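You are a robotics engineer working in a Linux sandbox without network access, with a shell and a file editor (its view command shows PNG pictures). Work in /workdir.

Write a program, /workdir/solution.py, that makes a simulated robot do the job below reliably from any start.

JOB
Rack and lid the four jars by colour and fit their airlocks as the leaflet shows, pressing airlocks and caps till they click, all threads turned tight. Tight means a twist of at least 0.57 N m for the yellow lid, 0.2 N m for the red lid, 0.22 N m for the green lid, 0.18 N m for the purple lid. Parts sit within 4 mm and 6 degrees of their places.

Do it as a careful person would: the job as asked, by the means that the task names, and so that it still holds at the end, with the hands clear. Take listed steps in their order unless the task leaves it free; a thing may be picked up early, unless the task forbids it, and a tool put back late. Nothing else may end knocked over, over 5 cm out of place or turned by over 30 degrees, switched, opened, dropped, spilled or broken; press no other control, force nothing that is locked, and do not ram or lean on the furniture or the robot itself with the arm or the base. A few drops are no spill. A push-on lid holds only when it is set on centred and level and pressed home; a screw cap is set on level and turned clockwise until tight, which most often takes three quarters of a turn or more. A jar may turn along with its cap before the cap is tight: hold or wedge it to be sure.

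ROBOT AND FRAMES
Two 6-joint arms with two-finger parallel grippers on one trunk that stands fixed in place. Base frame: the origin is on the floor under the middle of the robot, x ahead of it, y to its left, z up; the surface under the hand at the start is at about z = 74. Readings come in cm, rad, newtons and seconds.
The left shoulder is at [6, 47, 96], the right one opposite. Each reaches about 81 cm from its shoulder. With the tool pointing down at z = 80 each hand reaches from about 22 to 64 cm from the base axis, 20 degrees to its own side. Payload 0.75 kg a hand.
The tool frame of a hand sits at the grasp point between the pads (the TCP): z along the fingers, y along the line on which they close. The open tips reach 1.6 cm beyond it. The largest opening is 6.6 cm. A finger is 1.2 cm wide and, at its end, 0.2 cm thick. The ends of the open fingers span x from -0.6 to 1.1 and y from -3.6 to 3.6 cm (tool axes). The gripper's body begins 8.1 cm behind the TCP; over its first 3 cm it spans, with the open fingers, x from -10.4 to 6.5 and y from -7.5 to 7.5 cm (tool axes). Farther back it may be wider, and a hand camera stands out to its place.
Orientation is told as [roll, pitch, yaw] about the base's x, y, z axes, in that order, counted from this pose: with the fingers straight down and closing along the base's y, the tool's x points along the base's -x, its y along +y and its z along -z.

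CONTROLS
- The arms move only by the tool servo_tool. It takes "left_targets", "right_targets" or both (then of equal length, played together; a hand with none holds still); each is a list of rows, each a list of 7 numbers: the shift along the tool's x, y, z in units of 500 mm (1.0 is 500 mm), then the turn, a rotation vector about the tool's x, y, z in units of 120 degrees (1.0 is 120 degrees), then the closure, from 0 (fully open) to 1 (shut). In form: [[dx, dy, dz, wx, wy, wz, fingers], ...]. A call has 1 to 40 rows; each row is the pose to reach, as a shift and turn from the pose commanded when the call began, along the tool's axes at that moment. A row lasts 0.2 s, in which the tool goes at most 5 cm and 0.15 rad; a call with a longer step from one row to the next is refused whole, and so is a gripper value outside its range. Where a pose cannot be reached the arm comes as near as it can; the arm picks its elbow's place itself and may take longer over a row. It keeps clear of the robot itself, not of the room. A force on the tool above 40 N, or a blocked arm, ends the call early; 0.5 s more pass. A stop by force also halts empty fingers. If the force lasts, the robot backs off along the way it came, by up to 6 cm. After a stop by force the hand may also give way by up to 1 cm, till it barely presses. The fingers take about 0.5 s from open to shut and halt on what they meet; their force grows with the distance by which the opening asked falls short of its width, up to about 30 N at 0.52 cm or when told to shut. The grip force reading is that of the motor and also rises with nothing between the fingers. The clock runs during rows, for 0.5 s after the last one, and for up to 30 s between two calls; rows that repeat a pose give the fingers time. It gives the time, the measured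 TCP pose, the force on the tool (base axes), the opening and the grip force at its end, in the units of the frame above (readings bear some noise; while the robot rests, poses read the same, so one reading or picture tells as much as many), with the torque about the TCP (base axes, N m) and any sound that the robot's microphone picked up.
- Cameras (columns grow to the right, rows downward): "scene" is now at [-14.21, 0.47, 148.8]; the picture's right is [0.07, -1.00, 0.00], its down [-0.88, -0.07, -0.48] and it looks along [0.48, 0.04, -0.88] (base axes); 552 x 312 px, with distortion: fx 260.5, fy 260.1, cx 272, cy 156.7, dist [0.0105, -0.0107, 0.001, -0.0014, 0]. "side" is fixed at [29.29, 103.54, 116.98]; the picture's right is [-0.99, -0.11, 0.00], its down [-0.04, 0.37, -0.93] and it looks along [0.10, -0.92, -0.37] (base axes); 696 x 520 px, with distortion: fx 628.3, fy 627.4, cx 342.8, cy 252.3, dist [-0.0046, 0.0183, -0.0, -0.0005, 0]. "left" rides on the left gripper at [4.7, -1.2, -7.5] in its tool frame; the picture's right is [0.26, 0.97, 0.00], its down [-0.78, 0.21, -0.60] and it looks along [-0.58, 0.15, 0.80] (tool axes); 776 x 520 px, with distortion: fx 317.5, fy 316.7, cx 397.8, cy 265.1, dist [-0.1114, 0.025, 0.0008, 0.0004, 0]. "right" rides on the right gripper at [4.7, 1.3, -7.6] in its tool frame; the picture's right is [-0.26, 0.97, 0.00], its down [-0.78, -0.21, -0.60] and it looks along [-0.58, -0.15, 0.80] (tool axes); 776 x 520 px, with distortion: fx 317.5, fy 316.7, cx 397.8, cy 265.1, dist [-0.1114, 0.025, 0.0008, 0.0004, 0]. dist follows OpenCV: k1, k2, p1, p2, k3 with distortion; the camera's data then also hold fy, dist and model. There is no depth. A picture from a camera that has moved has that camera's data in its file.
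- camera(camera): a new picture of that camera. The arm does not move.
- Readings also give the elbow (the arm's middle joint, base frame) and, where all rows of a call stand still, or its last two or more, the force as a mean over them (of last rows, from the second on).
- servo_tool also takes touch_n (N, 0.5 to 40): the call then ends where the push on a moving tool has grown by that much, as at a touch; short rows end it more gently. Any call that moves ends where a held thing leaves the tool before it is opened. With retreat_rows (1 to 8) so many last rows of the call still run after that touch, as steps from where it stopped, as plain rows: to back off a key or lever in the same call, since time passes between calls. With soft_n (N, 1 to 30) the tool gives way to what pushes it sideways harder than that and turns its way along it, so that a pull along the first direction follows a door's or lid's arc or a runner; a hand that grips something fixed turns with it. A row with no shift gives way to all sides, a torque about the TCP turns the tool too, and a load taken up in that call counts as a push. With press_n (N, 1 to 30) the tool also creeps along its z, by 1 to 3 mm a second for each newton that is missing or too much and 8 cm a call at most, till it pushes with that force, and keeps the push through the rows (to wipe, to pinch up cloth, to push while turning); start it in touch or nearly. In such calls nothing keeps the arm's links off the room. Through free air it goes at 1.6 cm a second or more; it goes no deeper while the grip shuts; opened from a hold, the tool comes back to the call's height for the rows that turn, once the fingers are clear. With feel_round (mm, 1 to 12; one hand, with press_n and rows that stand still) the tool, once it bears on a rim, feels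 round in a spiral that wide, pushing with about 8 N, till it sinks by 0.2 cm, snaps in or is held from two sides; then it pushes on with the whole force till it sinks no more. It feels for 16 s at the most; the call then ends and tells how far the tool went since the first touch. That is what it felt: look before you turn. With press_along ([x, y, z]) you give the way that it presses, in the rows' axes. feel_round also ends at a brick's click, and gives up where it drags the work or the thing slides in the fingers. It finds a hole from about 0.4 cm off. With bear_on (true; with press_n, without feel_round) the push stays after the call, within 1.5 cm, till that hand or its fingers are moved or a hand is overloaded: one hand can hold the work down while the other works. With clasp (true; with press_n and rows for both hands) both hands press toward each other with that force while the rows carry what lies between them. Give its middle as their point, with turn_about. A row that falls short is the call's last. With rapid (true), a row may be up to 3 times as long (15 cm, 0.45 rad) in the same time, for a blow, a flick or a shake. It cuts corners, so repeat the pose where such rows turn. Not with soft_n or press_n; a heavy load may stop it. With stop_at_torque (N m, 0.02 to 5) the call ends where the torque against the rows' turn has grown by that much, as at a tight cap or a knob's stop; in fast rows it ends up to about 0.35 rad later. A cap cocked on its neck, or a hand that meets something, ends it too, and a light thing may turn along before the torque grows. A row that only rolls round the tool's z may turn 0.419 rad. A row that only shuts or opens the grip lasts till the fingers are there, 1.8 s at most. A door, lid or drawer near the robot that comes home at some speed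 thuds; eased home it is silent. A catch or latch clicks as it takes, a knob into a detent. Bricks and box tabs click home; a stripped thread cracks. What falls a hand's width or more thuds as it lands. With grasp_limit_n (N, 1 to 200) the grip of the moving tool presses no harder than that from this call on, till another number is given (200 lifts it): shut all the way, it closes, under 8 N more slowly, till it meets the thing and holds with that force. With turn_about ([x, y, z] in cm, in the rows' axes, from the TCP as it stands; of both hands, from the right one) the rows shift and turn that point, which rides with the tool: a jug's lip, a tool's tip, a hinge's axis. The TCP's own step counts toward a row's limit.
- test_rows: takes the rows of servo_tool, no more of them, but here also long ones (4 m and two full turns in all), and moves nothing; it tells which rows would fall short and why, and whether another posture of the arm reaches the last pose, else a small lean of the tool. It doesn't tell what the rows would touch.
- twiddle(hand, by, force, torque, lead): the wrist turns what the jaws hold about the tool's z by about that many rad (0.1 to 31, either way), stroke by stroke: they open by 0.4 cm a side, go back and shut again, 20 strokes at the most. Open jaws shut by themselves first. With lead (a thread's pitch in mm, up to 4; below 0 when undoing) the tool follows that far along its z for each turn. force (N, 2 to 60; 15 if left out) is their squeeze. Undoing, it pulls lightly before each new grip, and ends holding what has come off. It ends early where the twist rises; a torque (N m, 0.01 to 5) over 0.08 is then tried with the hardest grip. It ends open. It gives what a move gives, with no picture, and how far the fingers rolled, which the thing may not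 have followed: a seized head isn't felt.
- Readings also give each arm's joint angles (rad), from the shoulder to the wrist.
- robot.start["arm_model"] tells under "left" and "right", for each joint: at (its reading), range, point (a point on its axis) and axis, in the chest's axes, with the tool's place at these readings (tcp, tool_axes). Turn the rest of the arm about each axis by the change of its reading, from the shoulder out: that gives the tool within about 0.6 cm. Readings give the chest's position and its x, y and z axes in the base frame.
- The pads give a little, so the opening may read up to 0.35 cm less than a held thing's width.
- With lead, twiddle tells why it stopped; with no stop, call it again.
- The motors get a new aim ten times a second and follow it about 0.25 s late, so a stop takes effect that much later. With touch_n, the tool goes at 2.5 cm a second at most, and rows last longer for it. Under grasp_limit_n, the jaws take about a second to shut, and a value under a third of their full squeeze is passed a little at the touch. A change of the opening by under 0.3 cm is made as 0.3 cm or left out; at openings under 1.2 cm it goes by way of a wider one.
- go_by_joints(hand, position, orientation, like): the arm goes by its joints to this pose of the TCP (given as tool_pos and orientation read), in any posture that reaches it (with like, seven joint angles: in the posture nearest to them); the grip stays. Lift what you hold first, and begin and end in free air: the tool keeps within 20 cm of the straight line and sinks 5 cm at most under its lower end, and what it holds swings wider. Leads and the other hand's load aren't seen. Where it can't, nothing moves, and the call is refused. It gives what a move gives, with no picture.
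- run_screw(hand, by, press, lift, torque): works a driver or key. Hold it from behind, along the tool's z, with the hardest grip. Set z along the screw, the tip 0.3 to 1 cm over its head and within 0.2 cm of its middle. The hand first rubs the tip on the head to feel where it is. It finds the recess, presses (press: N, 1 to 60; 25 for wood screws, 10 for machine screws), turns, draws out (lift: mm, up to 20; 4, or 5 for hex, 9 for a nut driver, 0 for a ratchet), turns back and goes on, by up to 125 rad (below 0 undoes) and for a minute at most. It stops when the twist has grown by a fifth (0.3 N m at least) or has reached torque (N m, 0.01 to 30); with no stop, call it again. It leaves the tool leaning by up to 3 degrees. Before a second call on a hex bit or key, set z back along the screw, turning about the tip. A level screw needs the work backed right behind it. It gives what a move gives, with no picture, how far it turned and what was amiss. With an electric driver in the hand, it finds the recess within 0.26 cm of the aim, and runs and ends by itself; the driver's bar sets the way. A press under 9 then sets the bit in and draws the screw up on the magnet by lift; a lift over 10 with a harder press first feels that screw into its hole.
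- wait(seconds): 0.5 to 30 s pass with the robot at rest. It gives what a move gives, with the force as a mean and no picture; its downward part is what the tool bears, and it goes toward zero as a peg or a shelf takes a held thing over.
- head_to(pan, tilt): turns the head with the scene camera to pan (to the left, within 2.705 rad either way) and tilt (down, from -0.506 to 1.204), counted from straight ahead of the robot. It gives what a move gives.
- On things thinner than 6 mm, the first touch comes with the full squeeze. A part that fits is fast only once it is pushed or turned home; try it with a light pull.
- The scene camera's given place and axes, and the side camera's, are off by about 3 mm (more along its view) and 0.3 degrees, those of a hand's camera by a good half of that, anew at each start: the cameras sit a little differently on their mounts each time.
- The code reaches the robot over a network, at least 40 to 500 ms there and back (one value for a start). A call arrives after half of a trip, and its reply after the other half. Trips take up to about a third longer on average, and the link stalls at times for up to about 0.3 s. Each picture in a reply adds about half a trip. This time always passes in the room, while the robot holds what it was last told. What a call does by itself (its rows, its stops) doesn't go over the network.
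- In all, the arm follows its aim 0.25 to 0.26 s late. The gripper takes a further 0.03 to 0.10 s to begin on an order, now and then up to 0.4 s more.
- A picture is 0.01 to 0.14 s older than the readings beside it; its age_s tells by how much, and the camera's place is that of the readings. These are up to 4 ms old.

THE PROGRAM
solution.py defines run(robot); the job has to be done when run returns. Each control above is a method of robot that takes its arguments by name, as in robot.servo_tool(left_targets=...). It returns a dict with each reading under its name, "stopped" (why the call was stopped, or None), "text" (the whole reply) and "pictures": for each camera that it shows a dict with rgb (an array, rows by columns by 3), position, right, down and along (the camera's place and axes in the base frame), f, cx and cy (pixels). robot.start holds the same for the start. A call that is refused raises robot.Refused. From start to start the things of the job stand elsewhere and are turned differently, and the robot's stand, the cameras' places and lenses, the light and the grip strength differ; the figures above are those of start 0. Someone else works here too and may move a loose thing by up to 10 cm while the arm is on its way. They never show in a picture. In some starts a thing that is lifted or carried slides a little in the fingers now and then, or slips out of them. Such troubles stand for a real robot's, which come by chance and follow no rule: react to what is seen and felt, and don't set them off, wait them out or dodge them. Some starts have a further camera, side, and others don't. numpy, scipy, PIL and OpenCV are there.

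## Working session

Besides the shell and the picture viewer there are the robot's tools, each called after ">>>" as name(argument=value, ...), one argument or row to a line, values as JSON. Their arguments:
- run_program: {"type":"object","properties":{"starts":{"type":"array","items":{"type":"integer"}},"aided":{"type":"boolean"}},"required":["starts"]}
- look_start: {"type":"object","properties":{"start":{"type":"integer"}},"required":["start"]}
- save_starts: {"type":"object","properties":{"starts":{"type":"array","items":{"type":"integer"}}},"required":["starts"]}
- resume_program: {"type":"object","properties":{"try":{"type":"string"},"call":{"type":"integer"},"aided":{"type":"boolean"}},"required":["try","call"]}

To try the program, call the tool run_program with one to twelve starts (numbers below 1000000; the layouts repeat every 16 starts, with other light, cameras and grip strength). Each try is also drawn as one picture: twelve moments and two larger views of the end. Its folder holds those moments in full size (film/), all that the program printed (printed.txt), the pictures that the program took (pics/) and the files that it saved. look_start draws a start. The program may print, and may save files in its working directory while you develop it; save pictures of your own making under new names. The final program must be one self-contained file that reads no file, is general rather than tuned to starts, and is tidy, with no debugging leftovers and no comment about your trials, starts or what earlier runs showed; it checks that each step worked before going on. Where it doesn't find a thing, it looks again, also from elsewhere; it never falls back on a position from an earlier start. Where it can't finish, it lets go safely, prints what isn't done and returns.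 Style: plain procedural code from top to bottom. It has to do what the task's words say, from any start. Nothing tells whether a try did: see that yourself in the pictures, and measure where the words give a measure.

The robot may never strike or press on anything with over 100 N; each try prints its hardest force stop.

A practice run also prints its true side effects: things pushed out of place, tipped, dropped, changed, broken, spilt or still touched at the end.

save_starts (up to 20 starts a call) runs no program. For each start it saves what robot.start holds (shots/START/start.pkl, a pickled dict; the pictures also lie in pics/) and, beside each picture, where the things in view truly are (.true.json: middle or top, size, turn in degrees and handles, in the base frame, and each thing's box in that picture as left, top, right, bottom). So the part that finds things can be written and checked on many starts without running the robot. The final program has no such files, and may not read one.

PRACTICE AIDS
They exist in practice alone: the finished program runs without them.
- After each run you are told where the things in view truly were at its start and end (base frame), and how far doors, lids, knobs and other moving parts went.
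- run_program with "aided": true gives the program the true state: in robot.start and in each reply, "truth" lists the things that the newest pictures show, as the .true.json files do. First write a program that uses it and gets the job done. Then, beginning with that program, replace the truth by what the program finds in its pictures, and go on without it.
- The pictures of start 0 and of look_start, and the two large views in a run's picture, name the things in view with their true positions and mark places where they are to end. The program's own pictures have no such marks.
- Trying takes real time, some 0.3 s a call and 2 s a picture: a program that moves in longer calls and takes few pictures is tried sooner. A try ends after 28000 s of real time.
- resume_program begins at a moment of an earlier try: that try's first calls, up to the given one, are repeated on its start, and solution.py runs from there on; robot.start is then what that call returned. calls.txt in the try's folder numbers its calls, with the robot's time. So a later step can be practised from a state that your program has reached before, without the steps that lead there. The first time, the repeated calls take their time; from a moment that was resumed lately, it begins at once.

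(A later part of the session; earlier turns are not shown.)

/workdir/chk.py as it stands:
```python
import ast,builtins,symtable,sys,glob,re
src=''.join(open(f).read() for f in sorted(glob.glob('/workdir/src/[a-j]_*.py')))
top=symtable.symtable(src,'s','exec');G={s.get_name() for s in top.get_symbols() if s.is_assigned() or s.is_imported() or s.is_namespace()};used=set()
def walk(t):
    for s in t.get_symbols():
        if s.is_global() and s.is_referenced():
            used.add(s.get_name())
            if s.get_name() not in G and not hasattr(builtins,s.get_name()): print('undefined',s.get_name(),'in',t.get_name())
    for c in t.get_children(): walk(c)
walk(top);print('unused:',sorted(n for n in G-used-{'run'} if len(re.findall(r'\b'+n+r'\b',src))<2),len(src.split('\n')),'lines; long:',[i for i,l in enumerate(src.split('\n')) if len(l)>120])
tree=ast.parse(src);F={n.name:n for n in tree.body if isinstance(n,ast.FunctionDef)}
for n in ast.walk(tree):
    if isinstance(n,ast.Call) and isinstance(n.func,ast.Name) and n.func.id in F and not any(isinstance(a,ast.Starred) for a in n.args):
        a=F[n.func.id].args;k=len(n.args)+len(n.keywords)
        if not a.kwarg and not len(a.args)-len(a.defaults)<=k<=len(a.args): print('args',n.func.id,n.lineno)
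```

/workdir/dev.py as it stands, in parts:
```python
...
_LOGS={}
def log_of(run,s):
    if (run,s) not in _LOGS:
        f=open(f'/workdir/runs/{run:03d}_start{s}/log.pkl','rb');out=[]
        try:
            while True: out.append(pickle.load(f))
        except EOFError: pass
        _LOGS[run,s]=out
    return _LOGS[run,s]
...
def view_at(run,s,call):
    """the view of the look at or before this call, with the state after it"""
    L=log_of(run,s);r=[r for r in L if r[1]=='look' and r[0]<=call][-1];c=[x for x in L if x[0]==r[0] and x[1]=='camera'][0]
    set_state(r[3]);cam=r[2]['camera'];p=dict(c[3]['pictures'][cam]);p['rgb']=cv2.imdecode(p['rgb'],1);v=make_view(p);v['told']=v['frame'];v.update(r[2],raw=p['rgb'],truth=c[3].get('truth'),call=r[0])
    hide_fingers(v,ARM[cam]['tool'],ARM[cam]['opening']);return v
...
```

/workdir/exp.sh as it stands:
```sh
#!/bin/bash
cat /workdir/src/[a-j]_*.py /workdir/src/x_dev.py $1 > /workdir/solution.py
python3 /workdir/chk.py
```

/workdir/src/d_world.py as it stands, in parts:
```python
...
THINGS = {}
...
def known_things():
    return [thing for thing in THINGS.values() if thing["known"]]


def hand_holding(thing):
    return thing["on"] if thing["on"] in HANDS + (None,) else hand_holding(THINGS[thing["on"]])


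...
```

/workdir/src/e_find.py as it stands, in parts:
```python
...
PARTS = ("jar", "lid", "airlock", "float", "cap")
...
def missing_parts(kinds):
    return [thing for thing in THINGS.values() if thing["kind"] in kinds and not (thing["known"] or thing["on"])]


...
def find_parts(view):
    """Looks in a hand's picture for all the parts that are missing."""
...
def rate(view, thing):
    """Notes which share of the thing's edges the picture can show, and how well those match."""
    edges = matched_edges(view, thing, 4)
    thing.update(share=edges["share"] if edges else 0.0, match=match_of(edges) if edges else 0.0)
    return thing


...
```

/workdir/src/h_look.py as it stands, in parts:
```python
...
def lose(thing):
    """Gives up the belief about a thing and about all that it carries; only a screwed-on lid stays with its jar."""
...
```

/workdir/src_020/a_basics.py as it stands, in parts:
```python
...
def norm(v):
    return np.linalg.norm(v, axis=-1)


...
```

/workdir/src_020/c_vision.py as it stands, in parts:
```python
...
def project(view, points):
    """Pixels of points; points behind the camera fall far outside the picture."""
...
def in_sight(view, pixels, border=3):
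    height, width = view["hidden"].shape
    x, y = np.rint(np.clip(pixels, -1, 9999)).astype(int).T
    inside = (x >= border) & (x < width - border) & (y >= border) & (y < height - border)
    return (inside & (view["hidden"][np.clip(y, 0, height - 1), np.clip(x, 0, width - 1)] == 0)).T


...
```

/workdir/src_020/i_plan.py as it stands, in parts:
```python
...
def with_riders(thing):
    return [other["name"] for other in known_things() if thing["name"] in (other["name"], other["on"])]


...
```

```bash
cd /workdir && export OMP_NUM_THREADS=1; cat > t64.py <<'E'
exec(open("dev.py").read())
import collections
rng=np.random.default_rng(0)
C=collections.Counter()
for s in map(int,sys.argv[1:]):
    L=log_of(20,s);looks=[r[0] for r in L if r[1]=='look' and r[0]>100]
    for call in rng.choice(looks,22,replace=False):
        for kind in ('lid','airlock','cap'):
            # phantom test
            v=view_at(20,s,call)
            for t in THINGS.values(): t['screwed']=t['tight']
            if missing_parts(PARTS): continue
            far=[t for t in known_things() if t['kind']==kind and t['on'] is None and not in_sight(v,project(v,t['pose'][:3,3]))]
            if far:
                t=far[0];old=t['pose'];lose(t);find_parts(v);C[kind,'neg']+=1
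                if t['known'] and norm(t['pose'][:3,3]-old[:3,3])>2: C[kind,'FP']+=1;print('FP',s,call,t['name'],t['pose'][:3,3],t['match'],t['share'])
            v=view_at(20,s,call)
            for t in THINGS.values(): t['screwed']=t['tight']
            near=[t for t in known_things() if t['kind']==kind and t['fitted'] and not hand_holding(t) and rate(v,t)['share']>0.7 and len(with_riders(t))==1 and norm(t['pose'][:3,3]-v['frame'][:3,3])<32]
            if near:
                t=near[0];old=t['pose'];lose(t);find_parts(v);C[kind,'pos']+=1
                if t['known']: C[kind,'TP' if norm(t['pose'][:3,3]-old[:3,3])<.5 else 'off']+=1
    _LOGS.clear()
print(sorted(C.items()))
E
(timeout 560 python3 t64.py 320 321 323 327 > /tmp/a.txt &  timeout 560 python3 t64.py 328 330 331 332 > /tmp/b.txt; wait); cat /tmp/a.txt /tmp/b.txt
```

```text
FP 320 553 airlock 1 [ 60.63 -18.39  75.67] 0.5427081517375991 0.9090909090909091
[(('airlock', 'FP'), 1), (('airlock', 'neg'), 27), (('airlock', 'pos'), 2), (('cap', 'neg'), 72), (('lid', 'TP'), 11), (('lid', 'neg'), 16), (('lid', 'pos'), 14)]
[(('airlock', 'neg'), 38), (('airlock', 'pos'), 3), (('cap', 'neg'), 76), (('lid', 'TP'), 12), (('lid', 'neg'), 15), (('lid', 'pos'), 16)]
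```

```bash
cd /workdir && ./exp.sh && cp -r src src_023 && df -h /workdir | tail -1
```

```text
unused: [] 2407 lines; long: []
/dev/vda        252G   17G   65G  21% /
```

>>> run_program(
  starts=[402,404,405,406,409,400,401,403,407,408,410,411],
  aided=true,
)

```text
start 402: the program ran to its end; ended at 1817 s after 928 calls; force stops 0; side effects: none; picture: runs/023_start402/film.png
truly, at the start (base frame, cm): jar rack middle [50.4, 6.6, 75.8], turned -96.0 degrees; yellow banded jar middle [57.9, 33.9, 80.5], turned -87.0 degrees; blue float middle [53.2, -22.6, 76.7], turned -91.0 degrees; red banded jar middle [62.5, 56.0, 79.5], turned 50.0 degrees; blue float middle [46.3, -21.9, 76.7], turned 114.0 degrees; green banded jar middle [48.1, 48.9, 80.5], turned -87.0 degrees; blue float middle [38.8, -28.6, 76.7], turned 44.0 degrees; purple banded jar middle [59.9, 44.1, 80.5], turned -26.0 degrees; blue float middle [56.4, -39.0, 75.7], turned 124.0 degrees; yellow lid middle [39.0, 42.9, 75.9], turned 20.0 degrees; clear airlock middle [58.1, -17.3, 79.8], turned -90.0 degrees; white dust cap middle [44.1, -17.3, 75.6], turned -90.0 degrees; red lid middle [49.1, 33.3, 75.9], turned -87.0 degrees; clear airlock middle [62.3, -23.5, 76.6], turned 176.0 degrees; white dust cap middle [39.6, -23.1, 75.6], turned -90.0 degrees; green lid middle [40.3, 32.8, 75.9], turned -87.0 degrees
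truly, at the end (base frame, cm): jar rack middle [49.9, 7.0, 75.8], turned -97.0 degrees; yellow banded jar middle [52.0, 20.4, 80.5], turned -104.0 degrees; blue float middle [51.0, 11.7, 90.2], turned -6.0 degrees; red banded jar middle [51.0, 11.4, 80.5], turned 30.0 degrees; blue float middle [51.9, 20.1, 90.2], turned 39.0 degrees; green banded jar middle [49.9, 2.5, 80.5], turned -129.0 degrees; blue float middle [48.8, -6.3, 90.2], turned 144.0 degrees; purple banded jar middle [48.7, -6.4, 80.5], turned -104.0 degrees; blue float middle [49.9, 2.2, 90.2], turned 116.0 degrees; yellow lid middle [52.0, 20.4, 85.7], turned 14.0 degrees; clear airlock middle [52.0, 20.4, 88.7], turned -21.0 degrees; white dust cap middle [48.7, -6.4, 92.9], turned -20.0 degrees; red lid middle [51.0, 11.4, 85.7], turned 120.0 degrees; clear airlock middle [49.9, 2.5, 88.7], turned -72.0 degrees; white dust cap middle [49.9, 2.5, 92.9], turned 53.0 degrees; green lid middle [49.9, 2.5, 85.7], turned -62.0 degrees

start 404: the program ran to its end; ended at 1566 s after 903 calls; force stops 0; side effects: none; picture: runs/023_start404/film.png
truly, at the start (base frame, cm): jar rack middle [48.0, 3.2, 75.8], turned -85.0 degrees; yellow banded jar middle [52.8, 27.4, 80.5], turned -90.0 degrees; blue float middle [45.1, -22.3, 76.7], turned -90.0 degrees; red banded jar middle [60.2, 44.3, 79.7], turned 80.0 degrees; blue float middle [47.8, -29.8, 76.7], turned -169.0 degrees; green banded jar middle [44.0, 43.0, 80.5], turned -90.0 degrees; blue float middle [40.9, -27.8, 76.7], turned -24.0 degrees; purple banded jar middle [52.8, 35.2, 80.5], turned -90.0 degrees; blue float middle [48.0, -39.1, 76.7], turned 178.0 degrees; yellow lid middle [35.2, 35.2, 75.9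], turned -90.0 degrees; clear airlock middle [53.1, -22.3, 79.8], turned -90.0 degrees; white dust cap middle [39.1, -22.3, 75.6], turned -90.0 degrees; red lid middle [43.3, 33.4, 75.9], turned 93.0 degrees; clear airlock middle [66.2, -29.8, 75.6], turned 179.0 degrees; white dust cap middle [34.6, -28.1, 75.6], turned -90.0 degrees; green lid middle [35.2, 27.4, 75.9], turned -90.0 degrees
truly, at the end (base frame, cm): jar rack middle [47.6, 2.0, 75.8], turned -86.0 degrees; yellow banded jar middle [47.2, 15.4, 80.5], turned -112.0 degrees; blue float middle [47.9, 6.4, 90.2], turned -116.0 degrees; red banded jar middle [47.8, 6.4, 80.5], turned -4.0 degrees; blue float middle [47.4, 15.2, 90.2], turned -68.0 degrees; green banded jar middle [48.4, -2.6, 80.5], turned -102.0 degrees; blue float middle [48.3, -2.6, 90.2], turned -49.0 degrees; purple banded jar middle [49.2, -11.5, 80.5], turned 166.0 degrees; blue float middle [49.2, -11.7, 90.2], turned -43.0 degrees; yellow lid middle [47.2, 15.4, 85.7], turned 37.0 degrees; clear airlock middle [47.2, 15.4, 88.7], turned 4.0 degrees; white dust cap middle [47.8, 6.4, 92.9], turned -131.0 degrees; red lid middle [47.8, 6.4, 85.7], turned -153.0 degrees; clear airlock middle [49.2, -11.5, 88.7], turned -19.0 degrees; white dust cap middle [48.4, -2.6, 92.9], turned 37.0 degrees; green lid middle [48.4, -2.6, 85.7], turned 8.0 degrees

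start 405: the program ran to its end; ended at 1629 s after 922 calls; force stops 0; side effects: none; picture: runs/023_start405/film.png
truly, at the start (base frame, cm): jar rack middle [48.1, 17.1, 75.8], turned -89.0 degrees; yellow banded jar middle [53.4, 42.2, 80.5], turned -90.0 degrees; blue float middle [48.7, -19.1, 76.7], turned 38.0 degrees; red banded jar middle [61.3, 62.4, 79.5], turned -82.0 degrees; blue float middle [47.0, -5.6, 76.7], turned 136.0 degrees; green banded jar middle [41.7, 70.5, 76.7], turned 179.0 degrees; blue float middle [40.3, -13.8, 76.7], turned -130.0 degrees; purple banded jar middle [53.7, 52.0, 80.5], turned 22.0 degrees; blue float middle [45.1, -24.7, 76.7], turned -90.0 degrees; yellow lid middle [32.5, 50.6, 75.9], turned 165.0 degrees; clear airlock middle [53.1, -7.3, 79.8], turned -90.0 degrees; white dust cap middle [39.1, -7.3, 75.6], turned -90.0 degrees; red lid middle [43.5, 43.2, 75.9], turned -8.0 degrees; clear airlock middle [53.1, -13.1, 79.8], turned -90.0 degrees; white dust cap middle [32.5, -13.1, 75.6], turned -61.0 degrees; green lid middle [35.8, 42.2, 75.9], turned -90.0 degrees
truly, at the end (base frame, cm): jar rack middle [47.8, 17.2, 75.8], turned -89.0 degrees; yellow banded jar middle [48.1, 30.8, 80.5], turned -175.0 degrees; blue float middle [48.4, 12.6, 90.2], turned 113.0 degrees; red banded jar middle [48.1, 21.8, 80.5], turned -16.0 degrees; blue float middle [48.2, 30.7, 90.2], turned 150.0 degrees; green banded jar middle [48.3, 12.7, 80.5], turned -61.0 degrees; blue float middle [48.3, 21.8, 90.2], turned -86.0 degrees; purple banded jar middle [48.5, 3.6, 80.5], turned 11.0 degrees; blue float middle [48.5, 3.6, 90.2], turned -123.0 degrees; yellow lid middle [48.1, 30.8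, 85.7], turned 77.0 degrees; clear airlock middle [48.1, 30.8, 88.7], turned -30.0 degrees; white dust cap middle [48.1, 30.8, 92.9], turned -77.0 degrees; red lid middle [48.1, 21.8, 85.7], turned 152.0 degrees; clear airlock middle [48.1, 21.8, 88.7], turned -47.0 degrees; white dust cap middle [48.1, 21.8, 92.9], turned -93.0 degrees; green lid middle [48.3, 12.7, 85.7], turned -71.0 degrees

start 406: the program ran to its end; ended at 1498 s after 908 calls; force stops 0; side effects: none; picture: runs/023_start406/film.png
truly, at the start (base frame, cm): jar rack middle [45.9, -2.5, 75.8], turned -89.0 degrees; yellow banded jar middle [53.4, 22.2, 80.5], turned -90.0 degrees; blue float middle [45.7, -26.0, 76.7], turned 67.0 degrees; red banded jar middle [52.8, 40.6, 80.5], turned 173.0 degrees; blue float middle [29.7, -36.4, 75.1], turned -91.0 degrees; green banded jar middle [44.6, 37.8, 80.5], turned -90.0 degrees; blue float middle [36.6, -34.0, 76.7], turned 176.0 degrees; purple banded jar middle [53.4, 30.0, 80.5], turned -90.0 degrees; blue float middle [45.5, -41.5, 76.7], turned -60.0 degrees; yellow lid middle [32.5, 30.5, 75.9], turned -53.0 degrees; clear airlock middle [53.1, -27.3, 79.8], turned -90.0 degrees; white dust cap middle [39.1, -27.3, 75.6], turned -90.0 degrees; red lid middle [44.6, 22.2, 75.9], turned -90.0 degrees; clear airlock middle [53.1, -33.1, 79.8], turned -90.0 degrees; white dust cap middle [31.8, -29.7, 75.6], turned 7.0 degrees; green lid middle [35.8, 22.2, 75.9], turned -90.0 degrees
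truly, at the end (base frame, cm): jar rack middle [45.5, -2.6, 75.8], turned -89.0 degrees; yellow banded jar middle [45.6, 10.8, 80.5], turned -129.0 degrees; blue float middle [45.8, 11.0, 90.2], turned -173.0 degrees; red banded jar middle [45.8, 1.9, 80.5], turned 32.0 degrees; blue float middle [46.6, -15.9, 90.2], turned 63.0 degrees; green banded jar middle [46.3, -7.1, 80.5], turned 174.0 degrees; blue float middle [46.4, -6.9, 90.2], turned 134.0 degrees; purple banded jar middle [46.5, -16.0, 80.5], turned 149.0 degrees; blue float middle [45.7, 1.6, 90.2], turned -83.0 degrees; yellow lid middle [45.6, 10.8, 85.7], turned 160.0 degrees; clear airlock middle [45.6, 10.8, 88.7], turned 1.0 degrees; white dust cap middle [46.3, -7.1, 92.9], turned -133.0 degrees; red lid middle [45.8, 1.9, 85.7], turned 101.0 degrees; clear airlock middle [45.8, 1.9, 88.7], turned -76.0 degrees; white dust cap middle [46.5, -16.0, 92.9], turned 100.0 degrees; green lid middle [46.3, -7.1, 85.7], turned -130.0 degrees

start 409: the program ran to its end; ended at 1621 s after 895 calls; force stops 0; side effects: none; picture: runs/023_start409/film.png
truly, at the start (base frame, cm): jar rack middle [40.0, 7.1, 75.8], turned -94.0 degrees; yellow banded jar middle [48.4, 32.2, 80.5], turned -90.0 degrees; blue float middle [40.7, -18.4, 76.7], turned 46.0 degrees; red banded jar middle [56.5, 47.0, 79.5], turned -173.0 degrees; blue float middle [40.2, -24.0, 76.7], turned 9.0 degrees; green banded jar middle [39.9, 42.0, 80.5], turned -1.0 degrees; blue float middle [40.1, -28.9, 76.7], turned -90.0 degrees; purple banded jar middle [48.4, 40.0, 80.5], turned -90.0 degrees; blue float middle [54.0, -26.6, 75.7], turned 1.0 degrees; yellow lid middle [30.8, 40.0, 75.9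], turned -90.0 degrees; clear airlock middle [48.1, -17.3, 79.8], turned -90.0 degrees; white dust cap middle [34.1, -17.3, 75.6], turned -90.0 degrees; red lid middle [37.5, 32.1, 75.9], turned -87.0 degrees; clear airlock middle [48.1, -23.1, 79.8], turned -90.0 degrees; white dust cap middle [27.3, -27.2, 75.6], turned -154.0 degrees; green lid middle [30.8, 32.2, 75.9], turned -90.0 degrees
truly, at the end (base frame, cm): jar rack middle [39.4, 7.4, 75.8], turned -95.0 degrees; yellow banded jar middle [41.3, 20.8, 80.5], turned -102.0 degrees; blue float middle [40.3, 11.6, 90.2], turned -4.0 degrees; red banded jar middle [40.3, 11.9, 80.5], turned 124.0 degrees; blue float middle [38.8, -6.2, 90.2], turned 95.0 degrees; green banded jar middle [39.6, 3.0, 80.5], turned 27.0 degrees; blue float middle [41.4, 21.0, 90.2], turned -103.0 degrees; purple banded jar middle [38.7, -6.2, 80.5], turned 175.0 degrees; blue float middle [39.4, 2.8, 90.2], turned 86.0 degrees; yellow lid middle [41.3, 20.8, 85.7], turned -61.0 degrees; clear airlock middle [41.3, 20.8, 88.7], turned -65.0 degrees; white dust cap middle [38.7, -6.2, 92.9], turned -153.0 degrees; red lid middle [40.3, 11.9, 85.7], turned -87.0 degrees; clear airlock middle [40.3, 11.9, 88.7], turned -4.0 degrees; white dust cap middle [40.3, 11.9, 92.9], turned 112.0 degrees; green lid middle [39.6, 3.0, 85.7], turned -31.0 degrees

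start 400: the program ran to its end; ended at 1625 s after 934 calls; force stops 0; side effects: none; picture: runs/023_start400/film.png
truly, at the start (base frame, cm): jar rack middle [41.4, 13.1, 75.8], turned -85.0 degrees; yellow banded jar middle [48.4, 37.2, 80.5], turned -90.0 degrees; blue float middle [42.7, -20.2, 76.7], turned 79.0 degrees; red banded jar middle [49.5, 55.4, 80.5], turned -96.0 degrees; blue float middle [37.7, -18.7, 76.7], turned -24.0 degrees; green banded jar middle [39.6, 52.8, 80.5], turned -90.0 degrees; blue float middle [27.3, -10.5, 76.7], turned 173.0 degrees; purple banded jar middle [48.4, 45.0, 80.5], turned -90.0 degrees; blue float middle [42.5, -29.2, 76.7], turned -116.0 degrees; yellow lid middle [30.8, 45.0, 75.9], turned -90.0 degrees; clear airlock middle [48.1, -12.3, 79.8], turned -90.0 degrees; white dust cap middle [34.1, -12.3, 75.6], turned -90.0 degrees; red lid middle [39.6, 37.2, 75.9], turned -90.0 degrees; clear airlock middle [61.0, -22.1, 75.6], turned 172.0 degrees; white dust cap middle [29.6, -18.1, 75.6], turned -90.0 degrees; green lid middle [30.8, 37.2, 75.9], turned -90.0 degrees
truly, at the end (base frame, cm): jar rack middle [40.7, 13.0, 75.8], turned -86.0 degrees; yellow banded jar middle [40.2, 26.6, 80.5], turned -150.0 degrees; blue float middle [41.8, 8.5, 90.2], turned 174.0 degrees; red banded jar middle [40.8, 17.5, 80.5], turned -155.0 degrees; blue float middle [41.1, 17.5, 90.2], turned -109.0 degrees; green banded jar middle [41.5, 8.5, 80.5], turned 173.0 degrees; blue float middle [39.9, 26.6, 90.2], turned 157.0 degrees; purple banded jar middle [42.2, -0.6, 80.5], turned -28.0 degrees; blue float middle [42.0, -0.9, 90.2], turned -153.0 degrees; yellow lid middle [40.2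, 26.6, 85.7], turned -169.0 degrees; clear airlock middle [40.2, 26.6, 88.7], turned -41.0 degrees; white dust cap middle [40.8, 17.5, 92.9], turned -27.0 degrees; red lid middle [40.8, 17.5, 85.7], turned -25.0 degrees; clear airlock middle [42.2, -0.6, 88.7], turned 117.0 degrees; white dust cap middle [40.2, 26.6, 92.9], turned -70.0 degrees; green lid middle [41.5, 8.5, 85.7], turned 21.0 degrees

start 401: the program ran to its end; ended at 1519 s after 890 calls; force stops 0; side effects: none; picture: runs/023_start401/film.png
truly, at the start (base frame, cm): jar rack middle [49.1, 3.3, 75.8], turned -91.0 degrees; yellow banded jar middle [53.4, 27.2, 80.5], turned -90.0 degrees; blue float middle [43.1, -28.5, 76.7], turned -56.0 degrees; red banded jar middle [52.2, 46.3, 80.5], turned 17.0 degrees; blue float middle [38.8, -26.6, 76.7], turned 90.0 degrees; green banded jar middle [43.5, 44.1, 80.5], turned -107.0 degrees; blue float middle [46.9, -35.7, 76.7], turned -72.0 degrees; purple banded jar middle [65.8, 37.5, 76.7], turned -92.0 degrees; blue float middle [42.7, -39.2, 76.7], turned -23.0 degrees; yellow lid middle [41.2, 35.5, 75.9], turned -25.0 degrees; clear airlock middle [53.1, -22.3, 79.8], turned -90.0 degrees; white dust cap middle [39.7, -20.6, 75.6], turned 127.0 degrees; red lid middle [44.6, 27.2, 75.9], turned -90.0 degrees; clear airlock middle [53.1, -28.1, 79.8], turned -90.0 degrees; white dust cap middle [31.1, -28.7, 75.4], turned -160.0 degrees; green lid middle [35.8, 27.2, 75.9], turned -90.0 degrees
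truly, at the end (base frame, cm): jar rack middle [48.4, 3.4, 75.8], turned -91.0 degrees; yellow banded jar middle [49.2, 16.9, 80.5], turned -42.0 degrees; blue float middle [49.1, 16.6, 90.2], turned -115.0 degrees; red banded jar middle [49.0, 8.0, 80.5], turned -50.0 degrees; blue float middle [49.0, -1.0, 90.2], turned 43.0 degrees; green banded jar middle [48.9, -1.1, 80.5], turned -167.0 degrees; blue float middle [48.9, 8.1, 90.2], turned 32.0 degrees; purple banded jar middle [48.7, -10.3, 80.5], turned -151.0 degrees; blue float middle [48.5, -10.4, 90.2], turned 105.0 degrees; yellow lid middle [49.2, 16.9, 85.7], turned -115.0 degrees; clear airlock middle [49.2, 16.9, 88.7], turned 14.0 degrees; white dust cap middle [48.9, -1.1, 92.9], turned 80.0 degrees; red lid middle [49.0, 8.0, 85.7], turned -176.0 degrees; clear airlock middle [49.0, 8.0, 88.7], turned -90.0 degrees; white dust cap middle [49.2, 16.9, 92.9], turned 63.0 degrees; green lid middle [48.9, -1.1, 85.7], turned -59.0 degrees

start 403: the program ran to its end; ended at 1599 s after 894 calls; force stops 0; side effects: none; picture: runs/023_start403/film.png
truly, at the start (base frame, cm): jar rack middle [47.4, 2.8, 75.8], turned -87.0 degrees; yellow banded jar middle [53.0, 27.4, 80.5], turned -92.0 degrees; blue float middle [48.6, -34.9, 76.7], turned -92.0 degrees; red banded jar middle [61.4, 44.9, 79.5], turned 164.0 degrees; blue float middle [39.0, -27.5, 76.7], turned 158.0 degrees; green banded jar middle [43.8, 44.1, 80.5], turned -140.0 degrees; blue float middle [46.8, -24.1, 76.7], turned 39.0 degrees; purple banded jar middle [53.3, 35.2, 80.5], turned -92.0 degrees; blue float middle [52.5, -45.1, 75.1], turned -179.0 degrees; yellow lid middle [34.2, 35.6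, 75.9], turned -101.0 degrees; clear airlock middle [53.1, -22.3, 79.8], turned -90.0 degrees; white dust cap middle [39.1, -22.3, 75.6], turned -90.0 degrees; red lid middle [44.0, 33.1, 75.9], turned 70.0 degrees; clear airlock middle [53.1, -28.1, 79.8], turned -90.0 degrees; white dust cap middle [30.9, -25.4, 75.3], turned 47.0 degrees; green lid middle [35.4, 28.0, 75.9], turned -92.0 degrees
truly, at the end (base frame, cm): jar rack middle [46.8, 2.4, 75.8], turned -87.0 degrees; yellow banded jar middle [46.8, 15.9, 80.5], turned -111.0 degrees; blue float middle [47.6, -2.4, 90.2], turned 169.0 degrees; red banded jar middle [47.0, 7.1, 80.5], turned 170.0 degrees; blue float middle [47.2, 7.1, 90.2], turned -93.0 degrees; green banded jar middle [47.7, -2.2, 80.5], turned 2.0 degrees; blue float middle [46.8, 16.1, 90.2], turned 158.0 degrees; purple banded jar middle [47.9, -11.2, 80.5], turned -67.0 degrees; blue float middle [47.8, -11.2, 90.2], turned 6.0 degrees; yellow lid middle [46.8, 15.9, 85.7], turned -176.0 degrees; clear airlock middle [46.8, 15.9, 88.7], turned 4.0 degrees; white dust cap middle [47.7, -2.2, 92.9], turned -131.0 degrees; red lid middle [47.0, 7.1, 85.7], turned -27.0 degrees; clear airlock middle [47.7, -2.2, 88.7], turned -11.0 degrees; white dust cap middle [47.0, 7.1, 92.9], turned -93.0 degrees; green lid middle [47.7, -2.2, 85.7], turned 127.0 degrees

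start 407: the program ran to its end; ended at 1721 s after 910 calls; force stops 0; side effects: none; picture: runs/023_start407/film.png
truly, at the start (base frame, cm): jar rack middle [48.7, 2.8, 75.8], turned -91.0 degrees; yellow banded jar middle [53.4, 27.2, 80.5], turned -90.0 degrees; blue float middle [45.1, -22.3, 76.7], turned -90.0 degrees; red banded jar middle [66.8, 40.7, 76.8], turned 89.0 degrees; blue float middle [59.3, -31.3, 75.1], turned -90.0 degrees; green banded jar middle [44.6, 42.8, 80.5], turned -90.0 degrees; blue float middle [44.8, -28.4, 76.7], turned -8.0 degrees; purple banded jar middle [53.4, 35.0, 80.5], turned -90.0 degrees; blue float middle [39.4, -42.5, 76.7], turned -44.0 degrees; yellow lid middle [35.8, 35.0, 75.9], turned -90.0 degrees; clear airlock middle [53.1, -22.3, 79.8], turned -90.0 degrees; white dust cap middle [37.2, -23.5, 75.6], turned -61.0 degrees; red lid middle [44.6, 27.2, 75.9], turned -90.0 degrees; clear airlock middle [53.1, -28.1, 79.8], turned -90.0 degrees; white dust cap middle [32.3, -30.7, 75.6], turned 61.0 degrees; green lid middle [35.8, 27.2, 75.9], turned -90.0 degrees
truly, at the end (base frame, cm): jar rack middle [48.4, 1.1, 75.8], turned -91.0 degrees; yellow banded jar middle [49.3, 14.7, 80.5], turned -119.0 degrees; blue float middle [49.4, 14.6, 90.2], turned -140.0 degrees; red banded jar middle [49.1, 5.6, 80.5], turned 159.0 degrees; blue float middle [48.7, -12.7, 90.2], turned -44.0 degrees; green banded jar middle [49.0, -3.5, 80.5], turned -156.0 degrees; blue float middle [48.9, 5.8, 90.2], turned -38.0 degrees; purple banded jar middle [48.6, -12.5, 80.5], turned -105.0 degrees; blue float middle [49.1, -3.5, 90.2], turned -57.0 degrees; yellow lid middle [49.3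, 14.7, 85.7], turned 1.0 degrees; clear airlock middle [49.3, 14.7, 88.7], turned -1.0 degrees; white dust cap middle [48.6, -12.5, 92.9], turned 23.0 degrees; red lid middle [49.1, 5.6, 85.7], turned -118.0 degrees; clear airlock middle [49.0, -3.5, 88.7], turned -17.0 degrees; white dust cap middle [49.3, 14.7, 92.9], turned -165.0 degrees; green lid middle [49.0, -3.5, 85.7], turned -74.0 degrees

start 408: the program ran to its end; ended at 1655 s after 909 calls; force stops 0; side effects: none; picture: runs/023_start408/film.png
truly, at the start (base frame, cm): jar rack middle [49.6, 12.0, 75.8], turned -90.0 degrees; yellow banded jar middle [53.4, 37.2, 80.5], turned -90.0 degrees; blue float middle [47.6, -24.8, 76.7], turned 76.0 degrees; red banded jar middle [67.4, 52.3, 76.8], turned -89.0 degrees; blue float middle [47.1, -14.3, 76.7], turned -132.0 degrees; green banded jar middle [44.5, 48.2, 80.5], turned -89.0 degrees; blue float middle [32.5, -11.3, 76.7], turned -157.0 degrees; purple banded jar middle [53.4, 45.0, 80.5], turned -90.0 degrees; blue float middle [41.7, -31.0, 76.7], turned 153.0 degrees; yellow lid middle [35.8, 45.0, 75.9], turned -90.0 degrees; clear airlock middle [53.1, -12.3, 79.8], turned -90.0 degrees; white dust cap middle [40.9, -12.4, 75.6], turned 125.0 degrees; red lid middle [44.6, 37.2, 75.9], turned -90.0 degrees; clear airlock middle [53.1, -18.1, 79.8], turned -90.0 degrees; white dust cap middle [34.6, -18.1, 75.6], turned -90.0 degrees; green lid middle [35.8, 37.2, 75.9], turned -90.0 degrees
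truly, at the end (base frame, cm): jar rack middle [49.1, 11.8, 75.8], turned -90.0 degrees; yellow banded jar middle [49.6, 25.2, 80.5], turned -164.0 degrees; blue float middle [49.4, 16.5, 90.2], turned 74.0 degrees; red banded jar middle [49.6, 16.5, 80.5], turned 173.0 degrees; blue float middle [49.8, 7.3, 90.2], turned -165.0 degrees; green banded jar middle [49.6, 7.3, 80.5], turned -176.0 degrees; blue float middle [49.6, 24.9, 90.2], turned 143.0 degrees; purple banded jar middle [49.7, -1.7, 80.5], turned -58.0 degrees; blue float middle [49.7, -1.8, 90.2], turned 133.0 degrees; yellow lid middle [49.6, 25.2, 85.7], turned 14.0 degrees; clear airlock middle [49.6, 25.2, 88.7], turned -37.0 degrees; white dust cap middle [49.6, 7.3, 92.9], turned 46.0 degrees; red lid middle [49.6, 16.5, 85.7], turned -179.0 degrees; clear airlock middle [49.6, 16.5, 88.7], turned 13.0 degrees; white dust cap middle [49.6, 25.2, 92.9], turned -109.0 degrees; green lid middle [49.6, 7.3, 85.7], turned -95.0 degrees

start 410: the program ran to its end; ended at 1861 s after 893 calls; force stops 0; side effects: none; picture: runs/023_start410/film.png
truly, at the start (base frame, cm): jar rack middle [39.9, 7.3, 75.8], turned -76.0 degrees; yellow banded jar middle [48.4, 32.2, 80.5], turned -90.0 degrees; blue float middle [40.1, -17.3, 76.7], turned -90.0 degrees; red banded jar middle [51.7, 48.2, 80.5], turned -80.0 degrees; blue float middle [32.6, -15.2, 76.7], turned 27.0 degrees; green banded jar middle [39.6, 47.8, 80.5], turned -90.0 degrees; blue float middle [27.0, -27.9, 76.7], turned 99.0 degrees; purple banded jar middle [48.4, 40.0, 80.5], turned -90.0 degrees; blue float middle [44.1, -37.0, 76.7], turned 50.0 degrees; yellow lid middle [30.8, 40.0, 75.9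], turned -90.0 degrees; clear airlock middle [48.1, -17.3, 79.8], turned -90.0 degrees; white dust cap middle [35.0, -20.8, 75.6], turned 83.0 degrees; red lid middle [39.9, 38.3, 75.9], turned 40.0 degrees; clear airlock middle [51.9, -23.6, 76.6], turned 173.0 degrees; white dust cap middle [29.6, -23.1, 75.6], turned -90.0 degrees; green lid middle [31.0, 33.3, 75.9], turned -92.0 degrees
truly, at the end (base frame, cm): jar rack middle [39.2, 7.6, 75.8], turned -77.0 degrees; yellow banded jar middle [36.5, 20.8, 80.5], turned -145.0 degrees; blue float middle [36.6, 20.9, 90.2], turned -52.0 degrees; red banded jar middle [38.6, 12.0, 80.5], turned -135.0 degrees; blue float middle [38.5, 11.7, 90.2], turned -4.0 degrees; green banded jar middle [40.8, 3.2, 80.5], turned 99.0 degrees; blue float middle [40.6, 3.4, 90.2], turned 54.0 degrees; purple banded jar middle [42.8, -5.6, 80.5], turned -167.0 degrees; blue float middle [42.9, -5.4, 90.2], turned -99.0 degrees; yellow lid middle [36.5, 20.8, 85.7], turned 17.0 degrees; clear airlock middle [38.6, 12.0, 88.7], turned -3.0 degrees; white dust cap middle [40.8, 3.2, 92.9], turned -115.0 degrees; red lid middle [38.6, 12.0, 85.7], turned -39.0 degrees; clear airlock middle [42.8, -5.6, 88.7], turned -133.0 degrees; white dust cap middle [42.8, -5.6, 92.9], turned 44.0 degrees; green lid middle [40.8, 3.2, 85.7], turned 146.0 degrees

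start 411: the program ran to its end; ended at 1631 s after 900 calls; force stops 0; side effects: none; picture: runs/023_start411/film.png
truly, at the start (base frame, cm): jar rack middle [40.6, 8.3, 75.8], turned -88.0 degrees; yellow banded jar middle [48.4, 32.2, 80.5], turned -90.0 degrees; blue float middle [41.4, -16.2, 76.7], turned 32.0 degrees; red banded jar middle [61.4, 52.5, 76.8], turned -68.0 degrees; blue float middle [41.5, -28.4, 76.7], turned -134.0 degrees; green banded jar middle [39.6, 41.8, 80.5], turned -2.0 degrees; blue float middle [24.8, -29.2, 75.1], turned -87.0 degrees; purple banded jar middle [48.4, 40.0, 80.5], turned -90.0 degrees; blue float middle [54.1, -37.7, 75.7], turned -163.0 degrees; yellow lid middle [30.8, 40.0, 75.9], turned -90.0 degrees; clear airlock middle [48.1, -17.3, 79.8], turned -90.0 degrees; white dust cap middle [34.1, -17.3, 75.6], turned -90.0 degrees; red lid middle [39.8, 33.9, 75.9], turned 41.0 degrees; clear airlock middle [48.1, -23.1, 79.8], turned -90.0 degrees; white dust cap middle [29.6, -23.1, 75.6], turned -90.0 degrees; green lid middle [30.8, 32.2, 75.9], turned -90.0 degrees
truly, at the end (base frame, cm): jar rack middle [40.0, 8.5, 75.8], turned -88.0 degrees; yellow banded jar middle [40.4, 22.0, 80.5], turned -93.0 degrees; blue float middle [40.8, 4.0, 90.2], turned 107.0 degrees; red banded jar middle [40.3, 12.9, 80.5], turned 99.0 degrees; blue float middle [40.5, 21.8, 90.2], turned -164.0 degrees; green banded jar middle [40.8, 4.1, 80.5], turned -50.0 degrees; blue float middle [41.0, -5.1, 90.2], turned 106.0 degrees; purple banded jar middle [41.1, -5.0, 80.5], turned -85.0 degrees; blue float middle [40.4, 12.9, 90.2], turned -56.0 degrees; yellow lid middle [40.4, 22.0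, 85.7], turned 81.0 degrees; clear airlock middle [40.4, 22.0, 88.7], turned -60.0 degrees; white dust cap middle [41.1, -5.0, 92.9], turned -163.0 degrees; red lid middle [40.3, 12.9, 85.7], turned -120.0 degrees; clear airlock middle [40.3, 12.9, 88.7], turned 2.0 degrees; white dust cap middle [40.3, 12.9, 92.9], turned 51.0 degrees; green lid middle [40.8, 4.1, 85.7], turned -42.0 degrees
```

```bash
cd /workdir && ./an.py 23; cat fin.sh chk.py
```

```text
== 400: 177:lose greenlid; 177:reach_round greenlid; 180:nopick; 286:tw6 0.79-0.83; 341:tw5 0.4-0.43; 402:tw10 0.51-0.57; 461:tw9 0.45-0.51; 574:via airlock4; 620:via airlock2; 824:enter cap3 17c; 856:via cap1; 907:!!blocked; 907:follow ; 907:travel ; 1625s END [None, None, None, None]
== 401: 25:lose purplejar; 100:lose yellowjar; 100:reach_round yellowjar; 103:nopick; 147:via purplejar; 326:tw5 0.79-0.97; 377:tw4 0.41-0.41; 440:tw11 0.47-0.51; 446:enter greenjar 18c; 504:tw7 0.71-0.72; 616:via airlock3; 834:via cap3; 1519s END [None, None, None, None]
== 402: 14:lose float3; 80:enter purplejar 18c; 103:lose greenjar; 103:nopick; 316:tw8 0.81-0.86; 370:tw8 0.48-0.61; 430:tw10 0.54-0.74; 488:tw4 0.45-0.67; 598:via airlock2; 642:via airlock4; 790:enter cap2 17c; 825:enter cap1 17c; 860:enter cap3 17c; 1817s END [None, None, None, None]
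== 403: 271:tw7 0.91-0.97; 329:tw8 0.63-0.64; 374:!!!! stopped in row 7 (right hand): the he; 374:follow ; 374:lose greenjar; 407:tw7 0.42-0.54; 458:tw2 0.57-0.58; 569:via airlock4; 615:via float3; 656:lose float1; 656:reach_round float1; 659:nopick; 750:enter cap3 26c; 795:enter cap2 17c; 1599s END [None, None, None, None]
== 404: 85:enter greenjar 19c; 286:tw5 0.87-0.88; 342:tw9 0.48-0.5; 398:tw5 0.43-0.43; 454:tw6 0.43-0.43; 693:enter cap2 63c FAIL; 756:via cap2; 804:enter cap1 17c; 1566s END [None, None, None, None]
== 405: 80:enter purplejar 19c; 158:via greenjar; 323:tw5 0.77-0.79; 364:!!!! stopped in row 7 (left hand): the hel; 364:follow ; 364:lose redjar; 397:tw7 0.74-0.81; 452:tw6 0.46-0.46; 510:tw8 0.7-0.84; 624:enter airlock2 21c; 851:enter cap3 17c; 1629s END [None, None, None, None]
== 406: 54:lose purplejar; 54:reach_round purplejar; 57:nopick; 168:enter purplelid 17c; 199:enter greenlid 17c; 303:tw9 0.84-0.86; 345:!!!! stopped in row 6 (left hand): the hel; 345:follow ; 345:travel ; 345:lose redjar; 402:tw8 0.41-0.51; 459:tw3 0.44-0.46; 518:tw7 0.4-0.5; 734:via float4; 811:enter cap4 17c; 1498s END [None, None, None, None]
== 407: 130:via redjar; 191:enter purplelid 26c; 323:tw5 0.86-0.89; 380:tw10 0.67-0.74; 438:tw6 0.45-0.46; 494:tw8 0.44-0.44; 704:via float4; 743:shut ; 746:lose cap4; 746:nopick; 759:via cap2; 811:enter cap1 17c; 1720s END [None, None, None, None]
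== 408: 136:via redjar; 313:tw4 0.79-0.8; 367:tw6 0.43-0.44; 425:tw9 0.56-0.71; 483:tw5 0.4-0.42; 563:enter airlock2 20c; 632:via airlock3; 651:enter airlock3 20c; 1655s END [None, None, None, None]
== 409: 280:tw11 0.83-0.91; 339:tw12 0.46-0.48; 399:tw8 0.49-0.65; 458:tw8 0.4-0.41; 622:via float1; 739:enter cap4 53c; 1621s END [None, None, None, None]
== 410: 152:reach_round purplelid; 155:nopick; 167:enter purplelid 17c; 291:tw5 0.78-0.84; 342:tw4 0.41-0.41; 397:tw6 0.48-0.49; 454:tw8 0.44-0.5; 540:!!!! stopped in row 6 (right hand): the he; 540:follow ; 540:lose airlock2; 541:nopick; 553:via airlock2; 599:via airlock3; 751:enter cap4 35c; 1861s END [None, None, None, None]
== 411: 60:!!!! stopped in row 5 (left hand): the hel; 60:follow ; 60:travel ; 60:lose purplejar; 149:via redjar; 338:tw15 0.83-0.84; 391:tw5 0.4-0.42; 446:tw4 0.44-0.44; 501:tw6 0.66-0.67; 743:via float3; 1631s END [None, None, None, None]
#!/bin/bash
cat /workdir/src/[a-j]_*.py > /workdir/solution.py
python3 /workdir/chk.py
import ast,builtins,symtable,sys,glob,re
src=''.join(open(f).read() for f in sorted(glob.glob('/workdir/src/[a-j]_*.py')))
top=symtable.symtable(src,'s','exec');G={s.get_name() for s in top.get_symbols() if s.is_assigned() or s.is_imported() or s.is_namespace()};used=set()
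def walk(t):
    for s in t.get_symbols():
        if s.is_global() and s.is_referenced():
            used.add(s.get_name())
            if s.get_name() not in G and not hasattr(builtins,s.get_name()): print('undefined',s.get_name(),'in',t.get_name())
    for c in t.get_children(): walk(c)
walk(top);print('unused:',sorted(n for n in G-used-{'run'} if len(re.findall(r'\b'+n+r'\b',src))<2),len(src.split('\n')),'lines; long:',[i for i,l in enumerate(src.split('\n')) if len(l)>120])
tree=ast.parse(src);F={n.name:n for n in tree.body if isinstance(n,ast.FunctionDef)}
for n in ast.walk(tree):
    if isinstance(n,ast.Call) and isinstance(n.func,ast.Name) and n.func.id in F and not any(isinstance(a,ast.Starred) for a in n.args):
        a=F[n.func.id].args;k=len(n.args)+len(n.keywords)
        if not a.kwarg and not len(a.args)-len(a.defaults)<=k<=len(a.args): print('args',n.func.id,n.lineno)
```

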